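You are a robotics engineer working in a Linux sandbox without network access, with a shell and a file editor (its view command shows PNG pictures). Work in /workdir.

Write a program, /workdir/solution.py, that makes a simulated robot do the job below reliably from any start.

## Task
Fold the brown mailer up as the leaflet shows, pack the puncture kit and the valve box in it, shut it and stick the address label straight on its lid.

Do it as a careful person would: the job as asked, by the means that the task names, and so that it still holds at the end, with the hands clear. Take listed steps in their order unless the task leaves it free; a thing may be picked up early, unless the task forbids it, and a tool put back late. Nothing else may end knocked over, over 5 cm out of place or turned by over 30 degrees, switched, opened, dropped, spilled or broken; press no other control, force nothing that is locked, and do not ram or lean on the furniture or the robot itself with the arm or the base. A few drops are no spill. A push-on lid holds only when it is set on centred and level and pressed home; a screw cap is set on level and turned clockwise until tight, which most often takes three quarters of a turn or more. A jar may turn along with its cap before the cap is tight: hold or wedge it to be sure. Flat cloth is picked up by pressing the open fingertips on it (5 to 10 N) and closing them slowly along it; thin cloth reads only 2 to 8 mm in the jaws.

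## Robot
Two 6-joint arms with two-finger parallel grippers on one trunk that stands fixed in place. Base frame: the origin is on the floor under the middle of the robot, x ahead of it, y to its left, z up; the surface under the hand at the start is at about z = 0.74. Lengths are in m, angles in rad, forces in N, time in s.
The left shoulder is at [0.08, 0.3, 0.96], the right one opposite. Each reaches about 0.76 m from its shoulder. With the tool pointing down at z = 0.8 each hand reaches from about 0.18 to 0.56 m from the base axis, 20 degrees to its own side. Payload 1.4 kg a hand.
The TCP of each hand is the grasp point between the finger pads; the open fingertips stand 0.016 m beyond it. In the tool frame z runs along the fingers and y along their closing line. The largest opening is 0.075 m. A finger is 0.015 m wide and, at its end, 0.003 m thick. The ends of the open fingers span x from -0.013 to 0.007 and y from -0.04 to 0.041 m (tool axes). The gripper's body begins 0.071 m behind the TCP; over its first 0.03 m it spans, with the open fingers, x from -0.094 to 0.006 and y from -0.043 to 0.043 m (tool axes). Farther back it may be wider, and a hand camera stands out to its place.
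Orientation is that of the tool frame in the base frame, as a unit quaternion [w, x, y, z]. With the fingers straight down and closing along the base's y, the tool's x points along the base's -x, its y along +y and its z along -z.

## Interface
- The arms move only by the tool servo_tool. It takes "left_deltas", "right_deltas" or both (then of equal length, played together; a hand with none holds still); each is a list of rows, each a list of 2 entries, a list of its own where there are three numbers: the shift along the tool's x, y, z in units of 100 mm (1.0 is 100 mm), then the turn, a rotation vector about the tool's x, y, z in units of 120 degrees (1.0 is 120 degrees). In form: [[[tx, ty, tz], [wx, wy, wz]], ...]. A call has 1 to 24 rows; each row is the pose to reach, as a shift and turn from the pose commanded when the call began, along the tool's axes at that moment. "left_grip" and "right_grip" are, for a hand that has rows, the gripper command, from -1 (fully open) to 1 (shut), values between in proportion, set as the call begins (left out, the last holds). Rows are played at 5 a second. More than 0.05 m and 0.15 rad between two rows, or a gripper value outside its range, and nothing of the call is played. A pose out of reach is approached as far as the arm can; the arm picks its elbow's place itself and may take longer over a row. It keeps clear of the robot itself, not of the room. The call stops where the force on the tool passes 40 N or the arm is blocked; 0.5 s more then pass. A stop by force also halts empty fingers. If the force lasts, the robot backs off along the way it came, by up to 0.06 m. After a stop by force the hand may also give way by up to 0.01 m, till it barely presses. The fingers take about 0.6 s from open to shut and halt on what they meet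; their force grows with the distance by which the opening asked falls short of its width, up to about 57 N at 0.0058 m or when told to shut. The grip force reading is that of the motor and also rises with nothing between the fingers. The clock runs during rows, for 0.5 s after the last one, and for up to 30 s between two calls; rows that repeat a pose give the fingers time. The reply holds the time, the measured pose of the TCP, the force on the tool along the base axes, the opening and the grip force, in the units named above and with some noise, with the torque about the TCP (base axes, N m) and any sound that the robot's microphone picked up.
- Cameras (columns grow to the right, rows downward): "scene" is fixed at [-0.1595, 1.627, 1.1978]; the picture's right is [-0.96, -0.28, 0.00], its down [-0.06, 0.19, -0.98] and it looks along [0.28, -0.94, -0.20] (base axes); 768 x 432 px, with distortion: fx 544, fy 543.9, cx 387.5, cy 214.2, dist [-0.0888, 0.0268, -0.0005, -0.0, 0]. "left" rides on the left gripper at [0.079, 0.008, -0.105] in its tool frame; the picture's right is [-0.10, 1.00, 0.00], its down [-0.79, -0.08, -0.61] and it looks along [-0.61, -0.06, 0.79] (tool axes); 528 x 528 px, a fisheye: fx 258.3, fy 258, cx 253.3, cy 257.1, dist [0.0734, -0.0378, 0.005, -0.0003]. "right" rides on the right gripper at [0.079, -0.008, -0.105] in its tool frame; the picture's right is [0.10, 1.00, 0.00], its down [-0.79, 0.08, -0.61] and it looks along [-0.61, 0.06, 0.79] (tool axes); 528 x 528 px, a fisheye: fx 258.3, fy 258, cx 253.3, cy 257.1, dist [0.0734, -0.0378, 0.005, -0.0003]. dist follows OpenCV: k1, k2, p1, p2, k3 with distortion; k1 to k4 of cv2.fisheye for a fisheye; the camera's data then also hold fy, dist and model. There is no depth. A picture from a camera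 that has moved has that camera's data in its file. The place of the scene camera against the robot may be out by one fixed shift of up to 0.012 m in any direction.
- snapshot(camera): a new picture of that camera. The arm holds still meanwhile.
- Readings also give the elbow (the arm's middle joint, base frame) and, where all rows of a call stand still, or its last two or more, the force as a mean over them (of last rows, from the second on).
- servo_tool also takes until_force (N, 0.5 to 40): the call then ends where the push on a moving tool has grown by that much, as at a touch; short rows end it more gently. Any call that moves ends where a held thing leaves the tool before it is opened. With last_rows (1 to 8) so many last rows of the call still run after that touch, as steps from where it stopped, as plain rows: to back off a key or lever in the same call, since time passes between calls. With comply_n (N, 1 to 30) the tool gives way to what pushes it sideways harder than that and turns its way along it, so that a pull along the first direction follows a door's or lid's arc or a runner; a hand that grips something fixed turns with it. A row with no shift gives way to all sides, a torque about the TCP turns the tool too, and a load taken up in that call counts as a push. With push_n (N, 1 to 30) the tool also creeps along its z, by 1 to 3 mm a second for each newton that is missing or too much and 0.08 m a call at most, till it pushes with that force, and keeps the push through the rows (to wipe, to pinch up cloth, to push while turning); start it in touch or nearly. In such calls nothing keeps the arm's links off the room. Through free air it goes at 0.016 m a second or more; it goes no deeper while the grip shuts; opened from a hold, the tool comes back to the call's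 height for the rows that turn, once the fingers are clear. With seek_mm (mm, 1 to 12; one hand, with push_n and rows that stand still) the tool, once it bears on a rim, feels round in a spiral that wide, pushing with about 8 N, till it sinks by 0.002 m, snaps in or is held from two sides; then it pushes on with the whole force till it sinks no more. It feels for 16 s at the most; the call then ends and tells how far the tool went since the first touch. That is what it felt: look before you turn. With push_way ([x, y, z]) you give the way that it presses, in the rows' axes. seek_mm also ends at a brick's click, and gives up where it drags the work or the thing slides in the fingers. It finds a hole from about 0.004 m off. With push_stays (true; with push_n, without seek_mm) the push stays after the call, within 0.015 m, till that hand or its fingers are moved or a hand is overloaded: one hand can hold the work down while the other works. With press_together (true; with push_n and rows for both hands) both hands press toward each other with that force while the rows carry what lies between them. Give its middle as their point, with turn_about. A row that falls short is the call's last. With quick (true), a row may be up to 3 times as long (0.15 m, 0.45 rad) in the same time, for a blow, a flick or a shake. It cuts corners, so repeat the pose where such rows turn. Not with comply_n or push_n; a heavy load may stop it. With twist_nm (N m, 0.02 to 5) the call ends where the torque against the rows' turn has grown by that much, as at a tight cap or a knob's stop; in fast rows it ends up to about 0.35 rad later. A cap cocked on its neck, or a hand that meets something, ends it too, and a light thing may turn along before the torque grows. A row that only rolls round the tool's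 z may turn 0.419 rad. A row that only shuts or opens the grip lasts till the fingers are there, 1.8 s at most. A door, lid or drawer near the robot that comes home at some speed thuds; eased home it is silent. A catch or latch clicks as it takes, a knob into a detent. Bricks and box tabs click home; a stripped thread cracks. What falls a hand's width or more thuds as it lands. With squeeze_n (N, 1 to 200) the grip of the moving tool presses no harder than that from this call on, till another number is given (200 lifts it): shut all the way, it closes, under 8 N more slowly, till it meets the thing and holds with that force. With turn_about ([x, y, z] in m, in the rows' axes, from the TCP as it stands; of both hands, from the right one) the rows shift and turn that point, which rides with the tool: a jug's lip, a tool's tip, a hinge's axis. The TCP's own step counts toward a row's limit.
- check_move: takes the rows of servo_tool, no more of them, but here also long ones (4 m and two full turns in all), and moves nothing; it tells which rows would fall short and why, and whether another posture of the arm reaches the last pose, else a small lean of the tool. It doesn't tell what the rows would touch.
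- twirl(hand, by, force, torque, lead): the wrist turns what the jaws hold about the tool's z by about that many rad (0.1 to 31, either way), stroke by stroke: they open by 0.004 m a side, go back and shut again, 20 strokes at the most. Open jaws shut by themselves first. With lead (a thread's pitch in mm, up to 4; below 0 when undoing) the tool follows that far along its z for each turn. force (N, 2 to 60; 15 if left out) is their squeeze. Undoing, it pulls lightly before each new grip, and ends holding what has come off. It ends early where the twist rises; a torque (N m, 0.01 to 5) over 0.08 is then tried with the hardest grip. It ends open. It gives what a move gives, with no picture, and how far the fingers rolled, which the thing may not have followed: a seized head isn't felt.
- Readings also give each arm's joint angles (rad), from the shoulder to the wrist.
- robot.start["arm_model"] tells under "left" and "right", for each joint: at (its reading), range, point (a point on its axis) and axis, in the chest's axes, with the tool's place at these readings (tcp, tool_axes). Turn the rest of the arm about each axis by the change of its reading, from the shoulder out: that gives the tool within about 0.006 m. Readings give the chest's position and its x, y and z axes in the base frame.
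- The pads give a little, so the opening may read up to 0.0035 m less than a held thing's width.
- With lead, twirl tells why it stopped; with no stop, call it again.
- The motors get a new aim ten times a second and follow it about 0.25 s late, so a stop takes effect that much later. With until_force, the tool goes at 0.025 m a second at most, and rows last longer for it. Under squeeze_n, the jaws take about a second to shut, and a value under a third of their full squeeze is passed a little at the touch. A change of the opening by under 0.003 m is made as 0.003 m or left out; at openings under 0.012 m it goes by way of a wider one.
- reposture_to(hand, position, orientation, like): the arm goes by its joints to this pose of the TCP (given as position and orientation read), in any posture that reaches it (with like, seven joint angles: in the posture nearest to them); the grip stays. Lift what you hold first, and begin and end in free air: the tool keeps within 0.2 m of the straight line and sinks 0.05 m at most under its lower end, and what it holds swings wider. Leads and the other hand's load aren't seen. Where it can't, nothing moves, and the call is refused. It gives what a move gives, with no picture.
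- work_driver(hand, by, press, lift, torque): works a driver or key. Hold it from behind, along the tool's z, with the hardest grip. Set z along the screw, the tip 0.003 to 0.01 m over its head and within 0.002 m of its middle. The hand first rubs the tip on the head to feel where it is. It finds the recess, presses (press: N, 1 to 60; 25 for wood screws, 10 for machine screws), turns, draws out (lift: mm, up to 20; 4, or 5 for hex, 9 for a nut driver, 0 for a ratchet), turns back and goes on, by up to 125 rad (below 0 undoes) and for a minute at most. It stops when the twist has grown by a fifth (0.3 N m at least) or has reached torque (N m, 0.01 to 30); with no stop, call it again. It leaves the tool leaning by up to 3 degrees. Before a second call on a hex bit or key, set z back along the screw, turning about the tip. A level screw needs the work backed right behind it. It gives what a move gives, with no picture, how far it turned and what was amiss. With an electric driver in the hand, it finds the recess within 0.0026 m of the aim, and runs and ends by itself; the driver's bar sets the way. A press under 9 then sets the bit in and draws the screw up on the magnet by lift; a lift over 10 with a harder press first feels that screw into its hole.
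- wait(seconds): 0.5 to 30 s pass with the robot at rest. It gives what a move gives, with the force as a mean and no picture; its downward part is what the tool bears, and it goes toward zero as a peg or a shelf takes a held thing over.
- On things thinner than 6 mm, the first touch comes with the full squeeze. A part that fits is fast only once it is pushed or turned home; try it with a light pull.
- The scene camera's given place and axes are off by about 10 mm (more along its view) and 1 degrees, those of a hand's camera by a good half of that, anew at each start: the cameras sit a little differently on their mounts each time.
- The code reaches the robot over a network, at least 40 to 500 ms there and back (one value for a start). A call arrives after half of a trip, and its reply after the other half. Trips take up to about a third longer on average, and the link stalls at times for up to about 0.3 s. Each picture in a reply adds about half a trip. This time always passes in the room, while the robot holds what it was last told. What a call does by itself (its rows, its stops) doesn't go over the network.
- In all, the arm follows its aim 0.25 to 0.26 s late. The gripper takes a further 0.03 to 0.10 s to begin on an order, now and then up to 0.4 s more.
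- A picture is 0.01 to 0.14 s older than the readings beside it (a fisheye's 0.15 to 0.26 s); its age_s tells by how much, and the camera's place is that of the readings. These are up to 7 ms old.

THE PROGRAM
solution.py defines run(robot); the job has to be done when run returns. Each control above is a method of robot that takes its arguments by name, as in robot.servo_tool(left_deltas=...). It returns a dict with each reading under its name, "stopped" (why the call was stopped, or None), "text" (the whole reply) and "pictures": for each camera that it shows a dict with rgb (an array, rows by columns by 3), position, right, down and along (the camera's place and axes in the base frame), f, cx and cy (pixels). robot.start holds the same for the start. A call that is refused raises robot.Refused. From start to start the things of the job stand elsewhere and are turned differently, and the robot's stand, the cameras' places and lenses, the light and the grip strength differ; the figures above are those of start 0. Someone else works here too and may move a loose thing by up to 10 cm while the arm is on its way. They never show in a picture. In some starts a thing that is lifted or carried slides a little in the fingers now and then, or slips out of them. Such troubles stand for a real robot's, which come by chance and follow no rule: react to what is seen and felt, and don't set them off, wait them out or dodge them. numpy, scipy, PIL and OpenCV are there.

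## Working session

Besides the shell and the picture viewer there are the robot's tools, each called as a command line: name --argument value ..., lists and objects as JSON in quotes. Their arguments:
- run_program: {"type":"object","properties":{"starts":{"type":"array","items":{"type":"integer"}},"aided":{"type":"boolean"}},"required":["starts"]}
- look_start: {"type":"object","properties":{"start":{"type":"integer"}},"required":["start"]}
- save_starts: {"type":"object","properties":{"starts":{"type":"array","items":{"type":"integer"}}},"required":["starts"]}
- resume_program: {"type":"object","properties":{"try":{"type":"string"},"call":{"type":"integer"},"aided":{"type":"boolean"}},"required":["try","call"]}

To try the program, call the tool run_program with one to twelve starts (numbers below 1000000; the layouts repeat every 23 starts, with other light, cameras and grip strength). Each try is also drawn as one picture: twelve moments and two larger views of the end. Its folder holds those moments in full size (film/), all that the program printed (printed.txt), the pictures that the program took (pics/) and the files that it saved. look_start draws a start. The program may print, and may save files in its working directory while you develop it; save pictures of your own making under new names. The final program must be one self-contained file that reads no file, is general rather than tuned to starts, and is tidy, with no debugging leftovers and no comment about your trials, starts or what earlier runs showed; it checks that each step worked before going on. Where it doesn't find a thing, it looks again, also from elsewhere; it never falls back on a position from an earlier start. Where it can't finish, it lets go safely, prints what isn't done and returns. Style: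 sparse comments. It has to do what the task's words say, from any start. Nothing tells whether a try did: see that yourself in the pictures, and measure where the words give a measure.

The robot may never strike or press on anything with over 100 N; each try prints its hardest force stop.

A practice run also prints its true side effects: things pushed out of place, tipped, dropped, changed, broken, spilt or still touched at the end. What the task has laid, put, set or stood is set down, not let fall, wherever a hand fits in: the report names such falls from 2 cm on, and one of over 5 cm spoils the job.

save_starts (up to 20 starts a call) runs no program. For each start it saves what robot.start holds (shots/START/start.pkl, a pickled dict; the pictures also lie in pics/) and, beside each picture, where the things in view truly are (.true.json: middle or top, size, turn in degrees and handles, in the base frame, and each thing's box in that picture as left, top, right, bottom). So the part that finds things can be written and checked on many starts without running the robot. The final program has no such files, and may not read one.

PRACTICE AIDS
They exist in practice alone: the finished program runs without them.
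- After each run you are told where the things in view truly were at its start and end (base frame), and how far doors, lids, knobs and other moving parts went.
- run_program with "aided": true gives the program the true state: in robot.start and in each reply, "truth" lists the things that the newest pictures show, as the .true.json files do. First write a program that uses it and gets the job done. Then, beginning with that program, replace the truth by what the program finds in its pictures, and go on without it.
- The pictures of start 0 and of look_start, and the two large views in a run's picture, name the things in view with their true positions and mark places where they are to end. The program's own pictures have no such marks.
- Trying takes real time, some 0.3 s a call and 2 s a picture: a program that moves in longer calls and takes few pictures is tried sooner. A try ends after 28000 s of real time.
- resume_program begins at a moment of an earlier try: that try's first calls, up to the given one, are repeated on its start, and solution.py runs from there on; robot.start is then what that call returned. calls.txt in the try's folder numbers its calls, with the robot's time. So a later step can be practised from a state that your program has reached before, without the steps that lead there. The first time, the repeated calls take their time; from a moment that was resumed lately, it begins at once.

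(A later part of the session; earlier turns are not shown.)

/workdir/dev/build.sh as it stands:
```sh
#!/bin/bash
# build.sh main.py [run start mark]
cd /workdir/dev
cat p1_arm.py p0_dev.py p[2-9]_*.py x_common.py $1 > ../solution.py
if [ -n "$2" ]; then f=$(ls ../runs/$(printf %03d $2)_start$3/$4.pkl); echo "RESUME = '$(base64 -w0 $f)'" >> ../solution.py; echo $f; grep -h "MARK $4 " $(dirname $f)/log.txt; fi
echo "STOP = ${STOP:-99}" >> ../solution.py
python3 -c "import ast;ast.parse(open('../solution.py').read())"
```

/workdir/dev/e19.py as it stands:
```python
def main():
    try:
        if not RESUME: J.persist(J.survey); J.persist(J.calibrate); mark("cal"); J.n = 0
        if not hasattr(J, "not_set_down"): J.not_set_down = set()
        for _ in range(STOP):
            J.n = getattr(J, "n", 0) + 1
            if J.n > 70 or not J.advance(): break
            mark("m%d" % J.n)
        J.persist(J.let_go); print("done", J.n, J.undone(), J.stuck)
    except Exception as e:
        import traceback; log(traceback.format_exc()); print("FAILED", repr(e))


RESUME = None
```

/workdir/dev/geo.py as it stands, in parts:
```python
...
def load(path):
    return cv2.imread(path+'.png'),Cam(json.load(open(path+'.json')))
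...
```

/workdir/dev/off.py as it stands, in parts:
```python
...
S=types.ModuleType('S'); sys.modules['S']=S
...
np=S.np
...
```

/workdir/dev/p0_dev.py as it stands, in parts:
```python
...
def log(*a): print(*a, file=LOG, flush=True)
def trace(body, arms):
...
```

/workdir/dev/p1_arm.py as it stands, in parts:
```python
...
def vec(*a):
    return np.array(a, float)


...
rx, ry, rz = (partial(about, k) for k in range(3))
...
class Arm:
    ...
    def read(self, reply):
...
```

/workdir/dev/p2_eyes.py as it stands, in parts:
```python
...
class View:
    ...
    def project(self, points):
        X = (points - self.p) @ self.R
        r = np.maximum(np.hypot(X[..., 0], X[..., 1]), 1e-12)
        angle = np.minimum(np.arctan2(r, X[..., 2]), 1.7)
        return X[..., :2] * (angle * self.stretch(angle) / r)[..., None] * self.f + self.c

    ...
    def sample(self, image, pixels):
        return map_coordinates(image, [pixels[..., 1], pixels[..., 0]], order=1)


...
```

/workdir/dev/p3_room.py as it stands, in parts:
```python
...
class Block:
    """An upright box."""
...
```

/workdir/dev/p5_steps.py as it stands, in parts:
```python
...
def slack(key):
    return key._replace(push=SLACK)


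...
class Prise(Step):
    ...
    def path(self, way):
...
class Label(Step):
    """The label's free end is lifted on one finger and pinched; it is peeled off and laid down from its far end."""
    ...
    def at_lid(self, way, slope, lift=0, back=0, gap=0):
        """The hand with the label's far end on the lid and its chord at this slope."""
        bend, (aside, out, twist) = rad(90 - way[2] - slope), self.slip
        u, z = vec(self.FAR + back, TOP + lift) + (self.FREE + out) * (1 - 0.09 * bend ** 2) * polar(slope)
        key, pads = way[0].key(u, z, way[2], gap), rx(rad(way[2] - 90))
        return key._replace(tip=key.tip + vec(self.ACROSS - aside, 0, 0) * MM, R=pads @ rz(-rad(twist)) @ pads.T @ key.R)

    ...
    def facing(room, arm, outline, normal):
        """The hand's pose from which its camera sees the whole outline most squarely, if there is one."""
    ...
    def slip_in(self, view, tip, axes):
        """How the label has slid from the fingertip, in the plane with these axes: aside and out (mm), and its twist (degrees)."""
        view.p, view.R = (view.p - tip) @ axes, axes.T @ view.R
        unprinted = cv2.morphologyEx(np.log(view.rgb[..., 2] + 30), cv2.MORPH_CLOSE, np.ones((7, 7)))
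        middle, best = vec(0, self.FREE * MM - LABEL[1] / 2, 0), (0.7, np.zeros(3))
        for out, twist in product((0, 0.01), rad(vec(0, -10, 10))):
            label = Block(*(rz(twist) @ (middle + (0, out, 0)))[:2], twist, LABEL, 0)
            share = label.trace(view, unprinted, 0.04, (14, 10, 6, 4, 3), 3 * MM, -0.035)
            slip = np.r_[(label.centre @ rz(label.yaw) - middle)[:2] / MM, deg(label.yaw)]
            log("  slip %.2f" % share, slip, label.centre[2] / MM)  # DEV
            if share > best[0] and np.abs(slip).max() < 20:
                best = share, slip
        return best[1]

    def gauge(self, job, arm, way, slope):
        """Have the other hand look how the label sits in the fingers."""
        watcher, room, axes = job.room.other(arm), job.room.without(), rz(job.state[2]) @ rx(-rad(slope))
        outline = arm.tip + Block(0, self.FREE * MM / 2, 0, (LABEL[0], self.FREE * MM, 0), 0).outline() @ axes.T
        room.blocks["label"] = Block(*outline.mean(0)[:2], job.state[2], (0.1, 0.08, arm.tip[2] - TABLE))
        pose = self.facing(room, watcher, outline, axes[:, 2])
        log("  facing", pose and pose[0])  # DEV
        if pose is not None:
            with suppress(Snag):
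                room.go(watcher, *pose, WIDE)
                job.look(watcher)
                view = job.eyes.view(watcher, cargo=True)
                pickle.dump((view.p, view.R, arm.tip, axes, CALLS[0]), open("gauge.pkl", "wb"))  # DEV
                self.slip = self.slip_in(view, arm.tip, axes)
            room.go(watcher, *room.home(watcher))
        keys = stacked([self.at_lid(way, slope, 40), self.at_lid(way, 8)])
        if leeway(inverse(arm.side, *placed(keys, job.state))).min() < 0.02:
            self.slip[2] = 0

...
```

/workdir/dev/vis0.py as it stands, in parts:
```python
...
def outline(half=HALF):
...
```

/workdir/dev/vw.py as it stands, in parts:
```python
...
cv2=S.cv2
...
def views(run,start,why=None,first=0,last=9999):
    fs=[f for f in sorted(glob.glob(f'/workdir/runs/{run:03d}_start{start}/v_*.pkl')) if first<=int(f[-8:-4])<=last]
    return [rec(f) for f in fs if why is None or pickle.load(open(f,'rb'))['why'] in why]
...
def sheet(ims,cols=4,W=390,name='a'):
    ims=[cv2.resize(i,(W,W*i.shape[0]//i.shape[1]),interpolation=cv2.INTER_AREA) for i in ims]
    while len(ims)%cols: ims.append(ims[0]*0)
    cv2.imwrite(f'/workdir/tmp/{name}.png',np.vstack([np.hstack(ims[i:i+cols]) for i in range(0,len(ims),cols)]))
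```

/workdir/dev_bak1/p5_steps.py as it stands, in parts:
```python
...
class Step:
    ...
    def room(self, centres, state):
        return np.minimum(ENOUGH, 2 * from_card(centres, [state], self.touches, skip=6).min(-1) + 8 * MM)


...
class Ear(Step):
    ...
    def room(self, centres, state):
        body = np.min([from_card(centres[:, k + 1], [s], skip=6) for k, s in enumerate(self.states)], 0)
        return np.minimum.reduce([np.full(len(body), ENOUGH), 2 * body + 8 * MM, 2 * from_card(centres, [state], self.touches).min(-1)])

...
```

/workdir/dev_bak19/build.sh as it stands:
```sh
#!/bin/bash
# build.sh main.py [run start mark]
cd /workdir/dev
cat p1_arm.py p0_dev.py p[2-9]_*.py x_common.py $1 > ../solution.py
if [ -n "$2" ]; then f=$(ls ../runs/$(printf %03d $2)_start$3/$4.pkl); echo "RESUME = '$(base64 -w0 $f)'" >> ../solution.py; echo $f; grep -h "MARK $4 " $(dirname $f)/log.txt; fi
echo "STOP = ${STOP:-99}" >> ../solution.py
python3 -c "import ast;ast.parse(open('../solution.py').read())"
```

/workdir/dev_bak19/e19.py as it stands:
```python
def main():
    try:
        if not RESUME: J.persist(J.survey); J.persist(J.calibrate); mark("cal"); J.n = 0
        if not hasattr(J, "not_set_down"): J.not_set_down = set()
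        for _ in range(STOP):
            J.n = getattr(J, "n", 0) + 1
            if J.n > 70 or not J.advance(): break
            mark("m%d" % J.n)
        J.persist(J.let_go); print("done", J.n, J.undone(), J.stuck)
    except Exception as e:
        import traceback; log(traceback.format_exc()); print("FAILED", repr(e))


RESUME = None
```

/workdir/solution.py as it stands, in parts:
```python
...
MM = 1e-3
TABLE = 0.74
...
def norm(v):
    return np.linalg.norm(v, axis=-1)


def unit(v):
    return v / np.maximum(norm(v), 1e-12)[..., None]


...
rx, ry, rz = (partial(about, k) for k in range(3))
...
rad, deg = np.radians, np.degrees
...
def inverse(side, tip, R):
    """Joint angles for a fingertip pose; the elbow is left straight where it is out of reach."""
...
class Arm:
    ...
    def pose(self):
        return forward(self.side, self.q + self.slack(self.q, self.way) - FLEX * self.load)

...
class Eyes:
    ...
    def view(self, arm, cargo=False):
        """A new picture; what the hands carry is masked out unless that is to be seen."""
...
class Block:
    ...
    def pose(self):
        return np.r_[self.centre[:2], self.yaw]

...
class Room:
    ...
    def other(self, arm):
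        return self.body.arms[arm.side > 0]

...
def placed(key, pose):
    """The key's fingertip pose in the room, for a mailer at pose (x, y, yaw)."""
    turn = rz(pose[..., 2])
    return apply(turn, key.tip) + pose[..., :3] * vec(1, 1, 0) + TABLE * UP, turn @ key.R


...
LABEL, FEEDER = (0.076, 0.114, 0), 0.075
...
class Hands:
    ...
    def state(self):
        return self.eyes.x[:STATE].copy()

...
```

```bash
cd /workdir && cat > tmp/g2.py <<'E'
exec(open('/workdir/dev/vw.py').read())
from copy import copy
from itertools import product
ims=[]
for a in sys.argv[1:]:
    run,start,free=map(int,a.split(':'))
    d=f'/workdir/runs/{run:03d}_start{start}'
    p,R,tip,axes,n=pickle.load(open(d+'/gauge.pkl','rb'))
    v=views(run,start,None,n,n)[0]
    v.p,v.R=(p-tip)@axes,axes.T@R
    img=cv2.morphologyEx(np.log(v.rgb[..., 2] + 30), cv2.MORPH_CLOSE, np.ones((9, 9)))
    mid=S.vec(0,free*1e-3-0.057,0); res=[]
    for out,twist in product((0,0.012),np.radians([0,-10,10])):
        b=S.Block(*(S.rz(twist)@(mid+(0,out,0)))[:2],twist,S.LABEL,0)
        sh=b.trace(v,img,0.04,(14,10,6,4,3),0.003,-0.035)
        pts=b.outline()
        inner,outer=(v.sample(img,v.project(b.centre+(pts-b.centre)*k)) for k in (0.92,1.08))
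        m=np.clip(inner-outer,-.3,.3).mean()
        print(a,'%.2f %.3f'%(sh,m),np.r_[(b.centre@S.rz(b.yaw)-mid)[:2]*1e3,np.degrees(b.yaw)]); res.append((m,b))
    b=max(res,key=lambda r:r[0])[1]
    for base in (np.clip(v.rgb[...,::-1],0,255).astype(np.uint8),cv2.cvtColor(np.uint8(np.clip(np.exp(img)-30,0,255)),cv2.COLOR_GRAY2BGR)):
        im=cv2.resize(base,None,fx=2,fy=2)
        for q in v.project(b.outline()): cv2.circle(im,tuple(np.int32(q*2+.5)),2,(0,255,0),-1)
        c=np.int32(v.project(b.centre)*2); ims.append(np.ascontiguousarray(cv2.getRectSubPix(im,(500,500),tuple(map(float,c)))[::-1,::-1]))
sheet(ims,4,380)
E
python3 tmp/g2.py 96:62:96 97:62:85
```

```text
96:62:96 1.00 0.265 [-4.6  2.9 -2.6]
96:62:96 1.00 0.265 [-4.6  2.9 -2.6]
96:62:96 1.00 0.265 [-4.6  2.9 -2.6]
96:62:96 1.00 0.265 [-4.6  2.9 -2.6]
96:62:96 1.00 0.265 [-4.6  2.9 -2.6]
96:62:96 1.00 0.265 [-4.6  2.9 -2.6]
97:62:85 0.85 0.267 [15.3 11.7  7.8]
97:62:85 0.87 0.267 [15.2 11.7  7.7]
97:62:85 0.23 0.096 [ 5.4 15.1 10.3]
97:62:85 0.71 0.255 [15.3 15.2  7.8]
97:62:85 0.68 0.221 [15.5 24.5  7.9]
97:62:85 0.24 0.108 [-7.  14.9  8.1]
```

View /workdir/tmp/a.png

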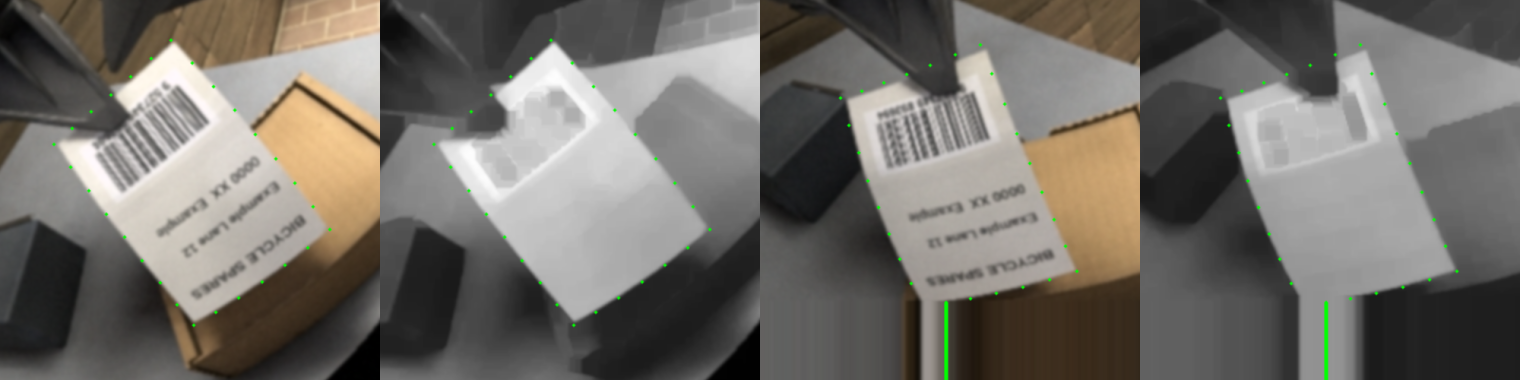

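```bash
cd /workdir && python3 - <<'E'
p='dev/p5_steps.py'; s=open(p).read()
a=s.index("        unprinted = cv2.morphologyEx("); b=s.index("    def gauge(self")
s=s[:a]+'''        blank = cv2.morphologyEx(np.log(view.rgb[..., 2] + 30), cv2.MORPH_CLOSE, np.ones((9, 9)))
        middle, best = vec(0, self.FREE * MM - LABEL[1] / 2, 0), (0.1, np.zeros(3))
        for aside, out in product((0, -0.01, 0.01), (0, 0.012)):
            label = Block(aside, middle[1] + out, 0, LABEL, 0)
            share = label.trace(view, blank, 0.06, (14, 10, 6, 4, 3), 3 * MM, -0.035)
            within, without = (view.sample(blank, view.project(label.centre + k * (label.outline() - label.centre))) for k in (0.94, 1.06))
            contrast = np.clip(within - without, -0.3, 0.3).mean()
            slip = np.r_[(label.centre @ rz(label.yaw) - middle)[:2] / MM, deg(label.yaw)]
            log("  slip %.2f %.3f" % (share, contrast), slip, label.centre[2] / MM)  # DEV
            if share > 0.7 and contrast > best[0] and np.abs(slip).max() < 20:
                best = contrast, slip
        return best[1]

'''+s[b:]
s=s.replace("outline = arm.tip + Block(0, self.FREE * MM / 2, 0, (LABEL[0], self.FREE * MM, 0), 0).outline() @ axes.T",
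            "outline = arm.tip + Block(0, 0.07, 0, (0.1, 0.1, 0), 0).outline() @ axes.T")
s=s.replace("job.state[2], (0.1, 0.08, arm.tip[2] - TABLE))","job.state[2], (0.1, 0.09, arm.tip[2] - TABLE))")
open(p,'w').write(s)
E
cd dev && STOP=2 ./build.sh e19.py 85 62 m24 && cat > ../tmp/g3.py <<'E'
exec(open('/workdir/dev/off.py').read())
for start,m in ((47,31),(49,33),(50,30),(52,33),(53,33),(54,32),(55,29),(58,30),(61,30),(62,24),(71,27)):
    c,J,T,l=load(f'/workdir/runs/085_start{start}/m{m}.pkl'); S.J,S.B,S.E=J,J.body,J.eyes
    st=S.Label(J.state,J.label); plan=st.best(J.room,J.state); arm,way=plan.arm,plan.way
    slope=90-way[2]+8; tip,R=S.placed(st.at_lid(way,slope,40),J.state)
    arm.q=S.inverse(arm.side,tip,R)-arm.slack(S.inverse(arm.side,tip,R),0); arm.aim=(tip,R)
    w=J.room.other(arm); room=J.room.without(); axes=S.rz(J.state[2])@S.rx(-S.rad(slope))
    outline=tip+S.Block(0,0.07,0,(0.1,0.1,0),0).outline()@axes.T
    room.blocks['label']=S.Block(*outline.mean(0)[:2],J.state[2],(0.1,0.09,tip[2]-S.TABLE))
    t=time.time(); pose=st.facing(room,w,outline,axes[:,2])
    if pose:
        eye=pose[0]+pose[1]@w.mount[0]; d=eye-outline.mean(0)
        print(start,arm.name,way[1:],way[0].flip,way[0].pitch,'dist %.2f'%S.norm(d),'dir',np.round(S.unit(d)@axes,2).tolist(),'t %.1f'%(time.time()-t))
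    else: print(start,'none')
E
python3 ../tmp/g3.py; printf "INJECT = (-6, -3, -14)\nLabel.FREE = 85\n" >> ../solution.py
```

```text
../runs/085_start62/m24.pkl
MARK m24 713
47 right (30, 45) -1 20 dist 0.27 dir [-0.13, -0.84, 0.53] t 0.2
49 right (30, 45) 1 -30 dist 0.27 dir [-0.35, -0.19, 0.92] t 0.0
50 right (30, 45) -1 10 dist 0.27 dir [-0.34, -0.78, 0.53] t 0.1
52 right (30, 45) -1 10 dist 0.20 dir [-0.37, -0.61, 0.7] t 0.0
53 right (30, 45) 1 -30 dist 0.27 dir [-0.49, -0.26, 0.83] t 0.0
54 right (22, 45) -1 0 dist 0.27 dir [-0.33, -0.69, 0.64] t 0.1
55 right (30, 45) -1 30 dist 0.27 dir [-0.21, -0.71, 0.67] t 0.0
58 right (22, 45) -1 0 dist 0.20 dir [-0.56, -0.56, 0.61] t 0.0
61 right (22, 45) -1 30 dist 0.27 dir [-0.21, -0.71, 0.67] t 0.0
62 right (30, 45) 1 0 dist 0.27 dir [-0.17, -0.15, 0.97] t 0.0
71 right (22, 45) -1 10 dist 0.27 dir [-0.64, -0.39, 0.67] t 0.1
```

resume_program --try "085_start62" --call 713 --aided true

```text
start 62: the program ran to its end; ended at 2040 s after 72 calls; force stops 0; side effects: none; picture: runs/098_start62/film.png
truly, at the start (base frame, m): brown mailer middle [0.462, -0.029, 0.741], turned -147.0 degrees; puncture kit middle [0.288, 0.214, 0.748], turned -99.0 degrees; brown mailer inside top [0.464, -0.032, 0.743], turned -147.0 degrees; valve box middle [0.39, 0.232, 0.748], turned 23.0 degrees; address label middle [0.511, -0.396, 0.815], turned -62.0 degrees; brown mailer right inner wall middle [0.318, -0.123, 0.741], turned to 0.0 degrees (shut 90.0, open 0.0); brown mailer right back ear middle [0.421, -0.161, 0.741], turned to 0.0 degrees (shut 90.0, open 0.0); brown mailer right wall top middle [0.344, -0.107, 0.741], turned to 0.0 degrees (shut 90.0, open 0.0); brown mailer right outer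 wall middle [0.369, -0.09, 0.741], turned to 0.0 degrees (shut 90.0, open 0.0); brown mailer right lid wing middle [0.483, -0.228, 0.741], turned to 0.0 degrees (shut 90.0, open 0.0); brown mailer front wall middle [0.414, 0.045, 0.741], turned to 0.0 degrees (shut 90.0, open 0.0); brown mailer right front ear middle [0.324, -0.014, 0.741], turned to -0.0 degrees (shut 90.0, open 0.0); brown mailer back wall middle [0.511, -0.103, 0.741], turned to -0.0 degrees (shut 90.0, open 0.0); brown mailer lid middle [0.559, -0.176, 0.741], turned to -0.0 degrees (shut 90.0, open 0.0); brown mailer left front ear middle [0.504, 0.103, 0.741], turned to -0.0 degrees (shut 90.0, open 0.0); label feeder middle [0.534, -0.384, 0.777], turned -62.0 degrees
truly, at the end (base frame, m): address label middle [0.419, -0.152, 0.796], turned -37.0 degrees; brown mailer front wall middle [0.366, -0.192, 0.769], turned to 89.3 degrees (shut 90.0, open 0.0); brown mailer tuck flap middle [0.368, -0.19, 0.768], turned to 88.4 degrees (shut 90.0, open 0.0); brown mailer lid middle [0.404, -0.142, 0.794], turned to 91.1 degrees (shut 90.0, open 0.0); brown mailer right wall top middle [0.467, -0.191, 0.797], turned to 83.3 degrees (shut 90.0, open 0.0); brown mailer left wall top middle [0.339, -0.095, 0.797], turned to 85.1 degrees (shut 90.0, open 0.0); brown mailer right inner wall middle [0.464, -0.188, 0.77], turned to 95.9 degrees (shut 90.0, open 0.0); brown mailer right outer wall middle [0.47, -0.193, 0.769], turned to 89.5 degrees (shut 90.0, open 0.0); brown mailer left lid wing middle [0.348, -0.102, 0.774], turned to 99.2 degrees (shut 90.0, open 0.0); brown mailer left inner wall middle [0.342, -0.097, 0.77], turned to 94.1 degrees (shut 90.0, open 0.0); brown mailer left outer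 wall middle [0.336, -0.093, 0.769], turned to 89.5 degrees (shut 90.0, open 0.0); label feeder middle [0.534, -0.384, 0.777], turned -62.0 degrees; brown mailer left back ear middle [0.359, -0.068, 0.767], turned to 89.5 degrees (shut 90.0, open 0.0); brown mailer back wall middle [0.44, -0.094, 0.769], turned to 91.1 degrees (shut 90.0, open 0.0)
truly, parts that move: brown mailer right inner wall turns from 90 (shut) to 0 (open) degrees: 0 at the start, 0 to 95.9 on the way, 95.9 at the end; brown mailer right back ear turns from 90 (shut) to 0 (open) degrees: 0 at the start, 0 to 0 on the way, 0 at the end; brown mailer right wall top turns from 90 (shut) to 0 (open) degrees: 0 at the start, 0 to 83.3 on the way, 83.3 at the end; brown mailer right outer wall turns from 90 (shut) to 0 (open) degrees: 0 at the start, 0 to 89.5 on the way, 89.5 at the end; brown mailer right lid wing turns from 90 (shut) to 0 (open) degrees: 0 at the start, 0 to 93.7 on the way, 93.7 at the end; brown mailer front wall turns from 90 (shut) to 0 (open) degrees: 0 at the start, 0 to 89.4 on the way, 89.3 at the end; brown mailer right front ear turns from 90 (shut) to 0 (open) degrees: -0 at the start, -0 to 89.5 on the way, 89.5 at the end; brown mailer back wall turns from 90 (shut) to 0 (open) degrees: -0 at the start, -0 to 91.2 on the way, 91.1 at the end
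done 26 [] [17.9  3.7 -0. ]
```

```bash
cd /workdir; grep -E "slip|facing|on lid|label=|SNAG|!!" runs/098_start62/log.txt | cut -c1-200
```

```text
723 r [ 209.5 -167.1   91. ] e [-1.5 -1.  -1. ] F [-1. -1. -2.] g 35.6/0  label=(513, -396, 826, -62, 0)
724 r [ 211.8 -164.3   94.4] e [0.8 1.9 2.4] F [ 1.  0. -1.] g 0.2/46  label=(517, -399, 837, -71, 10)
725 r [ 228.2 -144.3  188.7] e [-0.4 -0.4 -0.2] F [ 2.  1. -1.] g 0.2/47  label=(519, -397, 896, -71, 66)
728 r [ 17.8   6.6 165.6] e [-0.2 -0.8 -0.1] F [ 2.  0. -1.] g 0.2/47  label=(443, -134, 876, -31, 55)
  facing [ 0.4 -0.1  1. ]
730 l [-156.   237.7  223.3] e [-139.8  203.4    7.3] F [-4. -1. -2.] g 74.9/0 w[ 3.4 25.7 52.5] label=(443, -133, 876, -31, 55)
  slip 1.00 0.264 [14.9  5.8 10.1] 5.725086947839607
  slip 1.00 0.264 [14.9  5.8 10.1] 5.719431965592585
  slip 0.24 0.106 [-8.9  7.5 10.5] 0.5005674904581978
  slip 0.87 0.277 [14.2  6.5  9.5] 4.427295313935328
  slip 1.00 0.264 [14.9  5.8 10.1] 5.723265443640981
  slip 1.00 0.264 [14.9  5.8 10.1] 5.717168438421652
736 r [  3.8   2.7 171.9] e [ 0.  -0.8  1. ] F [2. 1. 1.] g 0.2/47  label=(433, -133, 883, -38, 55)
738 r [  3.    2.7 138.5] e [-0.8 -0.8 -0.4] F [ 0. -0.  2.] g 0.2/47  label=(432, -133, 849, -38, 55)
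739 r [  2.8   2.6 137.5] e [-1.  -0.9 -1.4] F [-1. -2. -0.] g 0.2/46  label=(432, -133, 847, -37, 56)
740 r [  4.8   4.6 140.2] e [1.1 1.  1.2] F [ 1. -0. -1.] g 0.2/47  label=(435, -132, 850, -38, 55)
741 r [  3.1 -29.1  69.5] e [-0.7 -0.4 -0.8] F [-0.  0.  2.] g 0.2/47  label=(424, -146, 811, -37, 1)
744 l [-147.7  260.7  141.9] e [-145.7  240.7   73.9] F [-2. -1. -0.] g 0.0/39 w[-14.2  18.2  69.2] label=(423, -146, 810, -38, 2)
749 l [ 2.8 15.7 63.9] e [ 4.8 -4.3  5.9] F [-2.  0. 13.] g 0.0/39 w[-0.1 -1.5 -0.3] mailer=(403, -142, 741, -37, 0) label=(423, -147, 809, -37, 2) tuck=89
750 r [  3.1 -29.2  68.8] e [-0.5 -0.6 -1.4] F [-1. -0.  0.] g 16.3/0  label=(421, -149, 806, -37, 2) tuck=88
751 r [  4.3 -72.8  75.9] e [ 0.6  0.2 -0. ] F [ 1.  2. -0.] g 16.3/0  label=(419, -152, 797, -37, 2)
  on lid 0.9574468085106383 [17.1  4.3] -1.2870647068075767
  on lid 0.8723404255319149 [18.6  3.1] -0.6066065023347286
772 r [ 15.5 -22.1  56.8] e [-1.9 -2.6 -2.8] F [-1. -1.  9.] g 44.3/0  label=(419, -152, 796, -37, 2)
```

```bash
cd /workdir && cat > tmp/g2.py <<'E'
exec(open('/workdir/dev/vw.py').read())
from copy import copy
from itertools import product
ims=[]
for a in sys.argv[1:]:
    run,start,free=(list(map(int,a.split(':')))+[96])[:3]
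    d=f'/workdir/runs/{run:03d}_start{start}'
    if not os.path.exists(d+'/gauge.pkl'): print(a,'no gauge'); continue
    p,R,tip,axes,n=pickle.load(open(d+'/gauge.pkl','rb'))
    v=views(run,start,None,n,n)[0]
    v.p,v.R=(p-tip)@axes,axes.T@R
    mid=S.vec(0,free*1e-3-0.057,0)
    img=cv2.morphologyEx(v.rgb[..., 2], cv2.MORPH_CLOSE, np.ones((9, 9))); img=img/v.sample(img,v.project(mid[None]+(0,0.02,0)))
    line=a+' sq %.2f'%S.unit(v.p-(0,0.07,0))[2]
    for sd in (0.01,0.0003):
        res=[]
        for aside,out in product((0,-0.01,0.01),(0,0.012)):
            b=S.Block(aside,mid[1]+out,0,S.LABEL,0)
            sh=b.trace(v,img,0.06,(14,10,6,4,3),sd,-0.035)
            pts=b.outline()
            inner,outer=(v.sample(img,v.project(b.centre+(pts-b.centre)*k)) for k in (0.94,1.06))
            m=np.clip(inner-outer,-.3,.3).mean()
            res.append((m*sh,m,sh,b))
        _,m,sh,b=max(res,key=lambda r:r[0])
        line+=' | %.2f %.2f %s h %.1f'%(sh,m,np.r_[(b.centre@S.rz(b.yaw)-mid)[:2]*1e3,np.degrees(b.yaw)],b.centre[2]*1e3)
    print(line)
    im=cv2.resize(np.clip(v.rgb[...,::-1],0,255).astype(np.uint8),None,fx=2,fy=2)
    for q in v.project(b.outline()): cv2.circle(im,tuple(np.int32(q*2+.5)),2,(0,255,0),-1)
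    cv2.circle(im,tuple(np.int32(v.project(np.zeros(3))*2+.5)),2,(0,0,255),-1)
    c=np.int32(v.project(b.centre)*2); ims.append(np.ascontiguousarray(cv2.getRectSubPix(im,(380,380),tuple(map(float,c)))[::-1,::-1])); cv2.putText(ims[-1],a,(3,16),0,0.55,(0,255,255),2)
sheet(ims,4,380)
E
python3 tmp/g2.py 96:62:96 97:62:85 98:62:85
```

```text
96:62:96 sq 0.95 | 1.00 0.27 [-4.6  2.7 -2.7] h 4.6 | 1.00 0.27 [-4.9  4.6 -3. ] h 0.1
97:62:85 sq 0.89 | 0.90 0.25 [15.1 11.3  7.7] h 6.4 | 0.74 0.26 [16.1 14.6  7.3] h 0.1
98:62:85 sq 0.93 | 0.87 0.27 [14.8  5.8  9.9] h 5.4 | 0.81 0.26 [15.6  7.5  9.7] h 0.1
```

```bash
cd /workdir && python3 - <<'E'
p='dev/p5_steps.py'; s=open(p).read()
s=s.replace("contrast = np.clip(within - without, -0.3, 0.3).mean()","merit = share * np.clip(within - without, -0.3, 0.3).mean()")
s=s.replace('(share, contrast), slip','(share, merit), slip')
s=s.replace('''            if share > 0.7 and contrast > best[0] and np.abs(slip).max() < 20:
                best = contrast, slip
''','''            if share > 0.7 and merit > best[0] and np.abs(slip).max() < 20:
                # What is within the error of measuring counts only in part.
                best = merit, slip ** 3 / (slip ** 2 + vec(3, 2.5, 1.5) ** 2)
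''')
open(p,'w').write(s)
E
cd dev && ./build.sh e19.py; sed -n '/def slip_in/,/def lay/p' p5_steps.py
```

```text
    def slip_in(self, view, tip, axes):
        """How the label has slid from the fingertip, in the plane with these axes: aside and out (mm), and its twist (degrees)."""
        view.p, view.R = (view.p - tip) @ axes, axes.T @ view.R
        blank = cv2.morphologyEx(np.log(view.rgb[..., 2] + 30), cv2.MORPH_CLOSE, np.ones((9, 9)))
        middle, best = vec(0, self.FREE * MM - LABEL[1] / 2, 0), (0.1, np.zeros(3))
        for aside, out in product((0, -0.01, 0.01), (0, 0.012)):
            label = Block(aside, middle[1] + out, 0, LABEL, 0)
            share = label.trace(view, blank, 0.06, (14, 10, 6, 4, 3), 3 * MM, -0.035)
            within, without = (view.sample(blank, view.project(label.centre + k * (label.outline() - label.centre))) for k in (0.94, 1.06))
            merit = share * np.clip(within - without, -0.3, 0.3).mean()
            slip = np.r_[(label.centre @ rz(label.yaw) - middle)[:2] / MM, deg(label.yaw)]
            log("  slip %.2f %.3f" % (share, merit), slip, label.centre[2] / MM)  # DEV
            if share > 0.7 and merit > best[0] and np.abs(slip).max() < 20:
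                # What is within the error of measuring counts only in part.
                best = merit, slip ** 3 / (slip ** 2 + vec(3, 2.5, 1.5) ** 2)
        return best[1]

    def gauge(self, job, arm, way, slope):
        """Have the other hand look how the label sits in the fingers."""
        watcher, room, axes = job.room.other(arm), job.room.without(), rz(job.state[2]) @ rx(-rad(slope))
        outline = arm.tip + Block(0, 0.07, 0, (0.1, 0.1, 0), 0).outline() @ axes.T
        room.blocks["label"] = Block(*outline.mean(0)[:2], job.state[2], (0.1, 0.09, arm.tip[2] - TABLE))
        pose = self.facing(room, watcher, outline, axes[:, 2])
        log("  facing", pose and pose[0])  # DEV
        if pose is not None:
            with suppress(Snag):
                room.go(watcher, *pose, WIDE)
                job.look(watcher)
                view = job.eyes.view(watcher, cargo=True)
                pickle.dump((view.p, view.R, arm.tip, axes, CALLS[0]), open("gauge.pkl", "wb"))  # DEV
                self.slip = self.slip_in(view, arm.tip, axes)
            room.go(watcher, *room.home(watcher))
        keys = stacked([self.at_lid(way, slope, 40), self.at_lid(way, 8)])
        if leeway(inverse(arm.side, *placed(keys, job.state))).min() < 0.02:
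            self.slip[2] = 0

    def lay(self, job, arm, way):
```

run_program --starts '[111,116,45,90,91,97,102,103,105,106,109,110]'

```text
start 111: the program ran to its end; ended at 1959 s after 778 calls; force stops 0; side effects: spares label is still touched; picture: runs/099_start111/film.png
truly, at the start (base frame, m): brown mailer middle [0.457, 0.023, 0.741], turned 153.0 degrees; puncture kit middle [0.224, 0.216, 0.748], turned 170.0 degrees; brown mailer inside top [0.455, 0.02, 0.743], turned 153.0 degrees; valve box middle [0.262, 0.34, 0.748], turned -77.0 degrees; address label middle [0.317, -0.369, 0.815], turned -106.0 degrees; brown mailer right front ear middle [0.4, 0.15, 0.741], turned to -0.0 degrees (shut 90.0, open 0.0); brown mailer right inner wall middle [0.303, 0.1, 0.741], turned to 0.0 degrees (shut 90.0, open 0.0); brown mailer right wall top middle [0.33, 0.087, 0.741], turned to 0.0 degrees (shut 90.0, open 0.0); brown mailer right outer wall middle [0.358, 0.073, 0.741], turned to 0.0 degrees (shut 90.0, open 0.0); brown mailer right lid wing middle [0.295, -0.095, 0.741], turned to 0.0 degrees (shut 90.0, open 0.0); brown mailer right back ear middle [0.322, -0.007, 0.741], turned to 0.0 degrees (shut 90.0, open 0.0); brown mailer front wall middle [0.497, 0.103, 0.741], turned to 0.0 degrees (shut 90.0, open 0.0); brown mailer lid middle [0.378, -0.135, 0.741], turned to -0.0 degrees (shut 90.0, open 0.0); brown mailer tuck flap middle [0.341, -0.209, 0.741], turned to -0.0 degrees (shut 90.0, open 0.0); brown mailer back wall middle [0.417, -0.057, 0.741], turned to -0.0 degrees (shut 90.0, open 0.0); brown mailer left lid wing middle [0.46, -0.177, 0.741], turned to 0.0 degrees (shut 90.0, open 0.0)
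truly, at the end (base frame, m): brown mailer middle [0.388, 0.036, 0.741], turned -120.0 degrees; brown mailer inside top [0.391, 0.034, 0.743], turned -120.0 degrees; address label middle [0.33, -0.372, 0.895], turned -105.0 degrees; label feeder middle [0.342, -0.376, 0.777], turned -106.0 degrees; mailer leaflet middle [0.621, -0.419, 0.873], turned -81.0 degrees; brown mailer left front ear middle [0.398, 0.123, 0.768], turned to 89.5 degrees (shut 90.0, open 0.0); brown mailer left wall top middle [0.428, 0.106, 0.797], turned to 83.7 degrees (shut 90.0, open 0.0); brown mailer front wall middle [0.334, 0.067, 0.769], turned to 89.4 degrees (shut 90.0, open 0.0); brown mailer left outer wall middle [0.429, 0.108, 0.769], turned to 89.5 degrees (shut 90.0, open 0.0); brown mailer tuck flap middle [0.337, 0.066, 0.768], turned to 88.1 degrees (shut 90.0, open 0.0); brown mailer left inner wall middle [0.426, 0.102, 0.77], turned to 95.5 degrees (shut 90.0, open 0.0); brown mailer left lid wing middle [0.422, 0.096, 0.774], turned to 99.6 degrees (shut 90.0, open 0.0); brown mailer right wall top middle [0.347, -0.033, 0.797], turned to 83.0 degrees (shut 90.0, open 0.0); brown mailer lid middle [0.388, 0.036, 0.794], turned to 91.4 degrees (shut 90.0, open 0.0); brown mailer right outer wall middle [0.346, -0.036, 0.769], turned to 89.5 degrees (shut 90.0, open 0.0); brown mailer right inner wall middle [0.349, -0.03, 0.77], turned to 96.2 degrees (shut 90.0, open 0.0)
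truly, parts that move: brown mailer right front ear turns from 90 (shut) to 0 (open) degrees: -0 at the start, -2.6 to 157.6 on the way, 89.5 at the end; brown mailer right inner wall turns from 90 (shut) to 0 (open) degrees: 0 at the start, -0.2 to 110.1 on the way, 96.2 at the end; brown mailer right wall top turns from 90 (shut) to 0 (open) degrees: 0 at the start, -0.5 to 97.8 on the way, 83 at the end; brown mailer right outer wall turns from 90 (shut) to 0 (open) degrees: 0 at the start, -0.1 to 90.5 on the way, 89.5 at the end; brown mailer right lid wing turns from 90 (shut) to 0 (open) degrees: 0 at the start, -0.4 to 159.9 on the way, 94.1 at the end; brown mailer right back ear turns from 90 (shut) to 0 (open) degrees: 0 at the start, -30.9 to 153.7 on the way, 89.5 at the end; brown mailer front wall turns from 90 (shut) to 0 (open) degrees: 0 at the start, 0 to 135.6 on the way, 89.4 at the end; brown mailer lid turns from 90 (shut) to 0 (open) degrees: -0 at the start, -3 to 91.5 on the way, 91.4 at the end
trying again: moved puncture kit
trying again: missing valve box
FAILED KeyError('address label')

start 116: the program ran to its end; ended at 2101 s after 809 calls; force stops 0; side effects: spares label is still touched; picture: runs/099_start116/film.png
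truly, at the start (base frame, m): brown mailer middle [0.332, -0.006, 0.741], turned -65.0 degrees; puncture kit middle [0.219, 0.388, 0.748], turned 50.0 degrees; brown mailer inside top [0.336, -0.005, 0.743], turned -65.0 degrees; valve box middle [0.376, 0.34, 0.748], turned 1.0 degrees; address label middle [0.356, -0.282, 0.815], turned -78.0 degrees; brown mailer front wall middle [0.252, -0.044, 0.741], turned to 0.0 degrees (shut 90.0, open 0.0); brown mailer right front ear middle [0.299, -0.141, 0.741], turned to -0.0 degrees (shut 90.0, open 0.0); brown mailer right outer wall middle [0.38, -0.107, 0.741], turned to 0.0 degrees (shut 90.0, open 0.0); brown mailer left inner wall middle [0.259, 0.149, 0.741], turned to 0.0 degrees (shut 90.0, open 0.0); brown mailer right wall top middle [0.393, -0.135, 0.741], turned to 0.0 degrees (shut 90.0, open 0.0); brown mailer left back ear middle [0.366, 0.128, 0.741], turned to 0.0 degrees (shut 90.0, open 0.0); brown mailer left wall top middle [0.272, 0.122, 0.741], turned to 0.0 degrees (shut 90.0, open 0.0); brown mailer left front ear middle [0.207, 0.053, 0.741], turned to -0.0 degrees (shut 90.0, open 0.0); brown mailer right inner wall middle [0.406, -0.162, 0.741], turned to 0.0 degrees (shut 90.0, open 0.0); brown mailer left outer wall middle [0.285, 0.094, 0.741], turned to 0.0 degrees (shut 90.0, open 0.0); brown mailer left lid wing middle [0.454, 0.153, 0.741], turned to 0.0 degrees (shut 90.0, open 0.0)
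truly, at the end (base frame, m): brown mailer middle [0.39, 0.022, 0.741], turned -97.0 degrees; address label middle [0.366, -0.279, 0.894], turned -78.0 degrees; label feeder middle [0.381, -0.276, 0.777], turned -78.0 degrees; brown mailer right wall top middle [0.379, -0.058, 0.796], turned to 92.5 degrees (shut 90.0, open 0.0); brown mailer right outer wall middle [0.379, -0.061, 0.769], turned to 89.5 degrees (shut 90.0, open 0.0); brown mailer right inner wall middle [0.38, -0.054, 0.769], turned to 86.7 degrees (shut 90.0, open 0.0); brown mailer left wall top middle [0.4, 0.101, 0.797], turned to 89.2 degrees (shut 90.0, open 0.0); brown mailer lid middle [0.39, 0.021, 0.794], turned to 91.4 degrees (shut 90.0, open 0.0); brown mailer left outer wall middle [0.4, 0.104, 0.769], turned to 89.5 degrees (shut 90.0, open 0.0); brown mailer left lid wing middle [0.398, 0.089, 0.774], turned to 101.7 degrees (shut 90.0, open 0.0); brown mailer tuck flap middle [0.331, 0.029, 0.768], turned to 88.1 degrees (shut 90.0, open 0.0); brown mailer front wall middle [0.328, 0.029, 0.769], turned to 89.4 degrees (shut 90.0, open 0.0); brown mailer back wall middle [0.45, 0.014, 0.769], turned to 90.8 degrees (shut 90.0, open 0.0); mailer leaflet middle [0.714, -0.27, 0.873], turned -95.0 degrees
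truly, parts that move: brown mailer front wall turns from 90 (shut) to 0 (open) degrees: 0 at the start, 0 to 138.5 on the way, 89.4 at the end; brown mailer right front ear turns from 90 (shut) to 0 (open) degrees: -0 at the start, -8.1 to 153.9 on the way, 89.5 at the end; brown mailer right outer wall turns from 90 (shut) to 0 (open) degrees: 0 at the start, 0 to 90.5 on the way, 89.5 at the end; brown mailer left inner wall turns from 90 (shut) to 0 (open) degrees: 0 at the start, 0 to 110.2 on the way, 90.1 at the end; brown mailer right wall top turns from 90 (shut) to 0 (open) degrees: 0 at the start, -0.2 to 98.5 on the way, 92.5 at the end; brown mailer left back ear turns from 90 (shut) to 0 (open) degrees: 0 at the start, -71.6 to 153.5 on the way, 89.5 at the end; brown mailer left wall top turns from 90 (shut) to 0 (open) degrees: 0 at the start, 0 to 99.5 on the way, 89.2 at the end; brown mailer left front ear turns from 90 (shut) to 0 (open) degrees: -0 at the start, -8.1 to 153.4 on the way, 89.5 at the end
FAILED KeyError('address label')

start 45: the program ran to its end; ended at 2075 s after 792 calls; force stops 0; side effects: spares label is still touched; picture: runs/099_start45/film.png
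truly, at the start (base frame, m): brown mailer middle [0.524, 0.159, 0.741], turned 47.0 degrees; puncture kit middle [0.437, 0.483, 0.748], turned 143.0 degrees; brown mailer inside top [0.521, 0.162, 0.743], turned 47.0 degrees; valve box middle [0.553, 0.429, 0.748], turned -120.0 degrees; address label middle [0.387, -0.27, 0.815], turned -89.0 degrees; brown mailer tuck flap middle [0.335, 0.338, 0.741], turned to -0.0 degrees (shut 90.0, open 0.0); brown mailer lid middle [0.396, 0.28, 0.741], turned to -0.0 degrees (shut 90.0, open 0.0); brown mailer right lid wing middle [0.458, 0.348, 0.741], turned to 0.0 degrees (shut 90.0, open 0.0); brown mailer left inner wall middle [0.406, 0.034, 0.741], turned to 0.0 degrees (shut 90.0, open 0.0); brown mailer left lid wing middle [0.331, 0.214, 0.741], turned to 0.0 degrees (shut 90.0, open 0.0); brown mailer left wall top middle [0.427, 0.056, 0.741], turned to 0.0 degrees (shut 90.0, open 0.0); brown mailer back wall middle [0.459, 0.22, 0.741], turned to -0.0 degrees (shut 90.0, open 0.0); brown mailer left back ear middle [0.387, 0.141, 0.741], turned to 0.0 degrees (shut 90.0, open 0.0); brown mailer left outer wall middle [0.448, 0.078, 0.741], turned to 0.0 degrees (shut 90.0, open 0.0); brown mailer right back ear middle [0.534, 0.297, 0.741], turned to 0.0 degrees (shut 90.0, open 0.0); brown mailer left front ear middle [0.514, 0.021, 0.741], turned to -0.0 degrees (shut 90.0, open 0.0)
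truly, at the end (base frame, m): brown mailer inside top [0.391, 0.027, 0.743], turned -97.0 degrees; address label middle [0.403, -0.269, 0.895], turned -89.0 degrees; label feeder middle [0.413, -0.27, 0.777], turned -89.0 degrees; brown mailer right wall top middle [0.377, -0.052, 0.796], turned to 92.6 degrees (shut 90.0, open 0.0); brown mailer right outer wall middle [0.377, -0.055, 0.769], turned to 89.5 degrees (shut 90.0, open 0.0); brown mailer right inner wall middle [0.378, -0.048, 0.769], turned to 86.7 degrees (shut 90.0, open 0.0); brown mailer left wall top middle [0.396, 0.107, 0.797], turned to 89.3 degrees (shut 90.0, open 0.0); brown mailer lid middle [0.388, 0.027, 0.794], turned to 91.4 degrees (shut 90.0, open 0.0); brown mailer left outer wall middle [0.396, 0.111, 0.769], turned to 89.5 degrees (shut 90.0, open 0.0); brown mailer left lid wing middle [0.395, 0.097, 0.774], turned to 96.5 degrees (shut 90.0, open 0.0); brown mailer back wall middle [0.447, 0.02, 0.769], turned to 90.8 degrees (shut 90.0, open 0.0); brown mailer tuck flap middle [0.328, 0.034, 0.768], turned to 88.1 degrees (shut 90.0, open 0.0); brown mailer front wall middle [0.325, 0.035, 0.769], turned to 89.4 degrees (shut 90.0, open 0.0); mailer leaflet middle [0.796, -0.288, 0.873], turned -85.0 degrees
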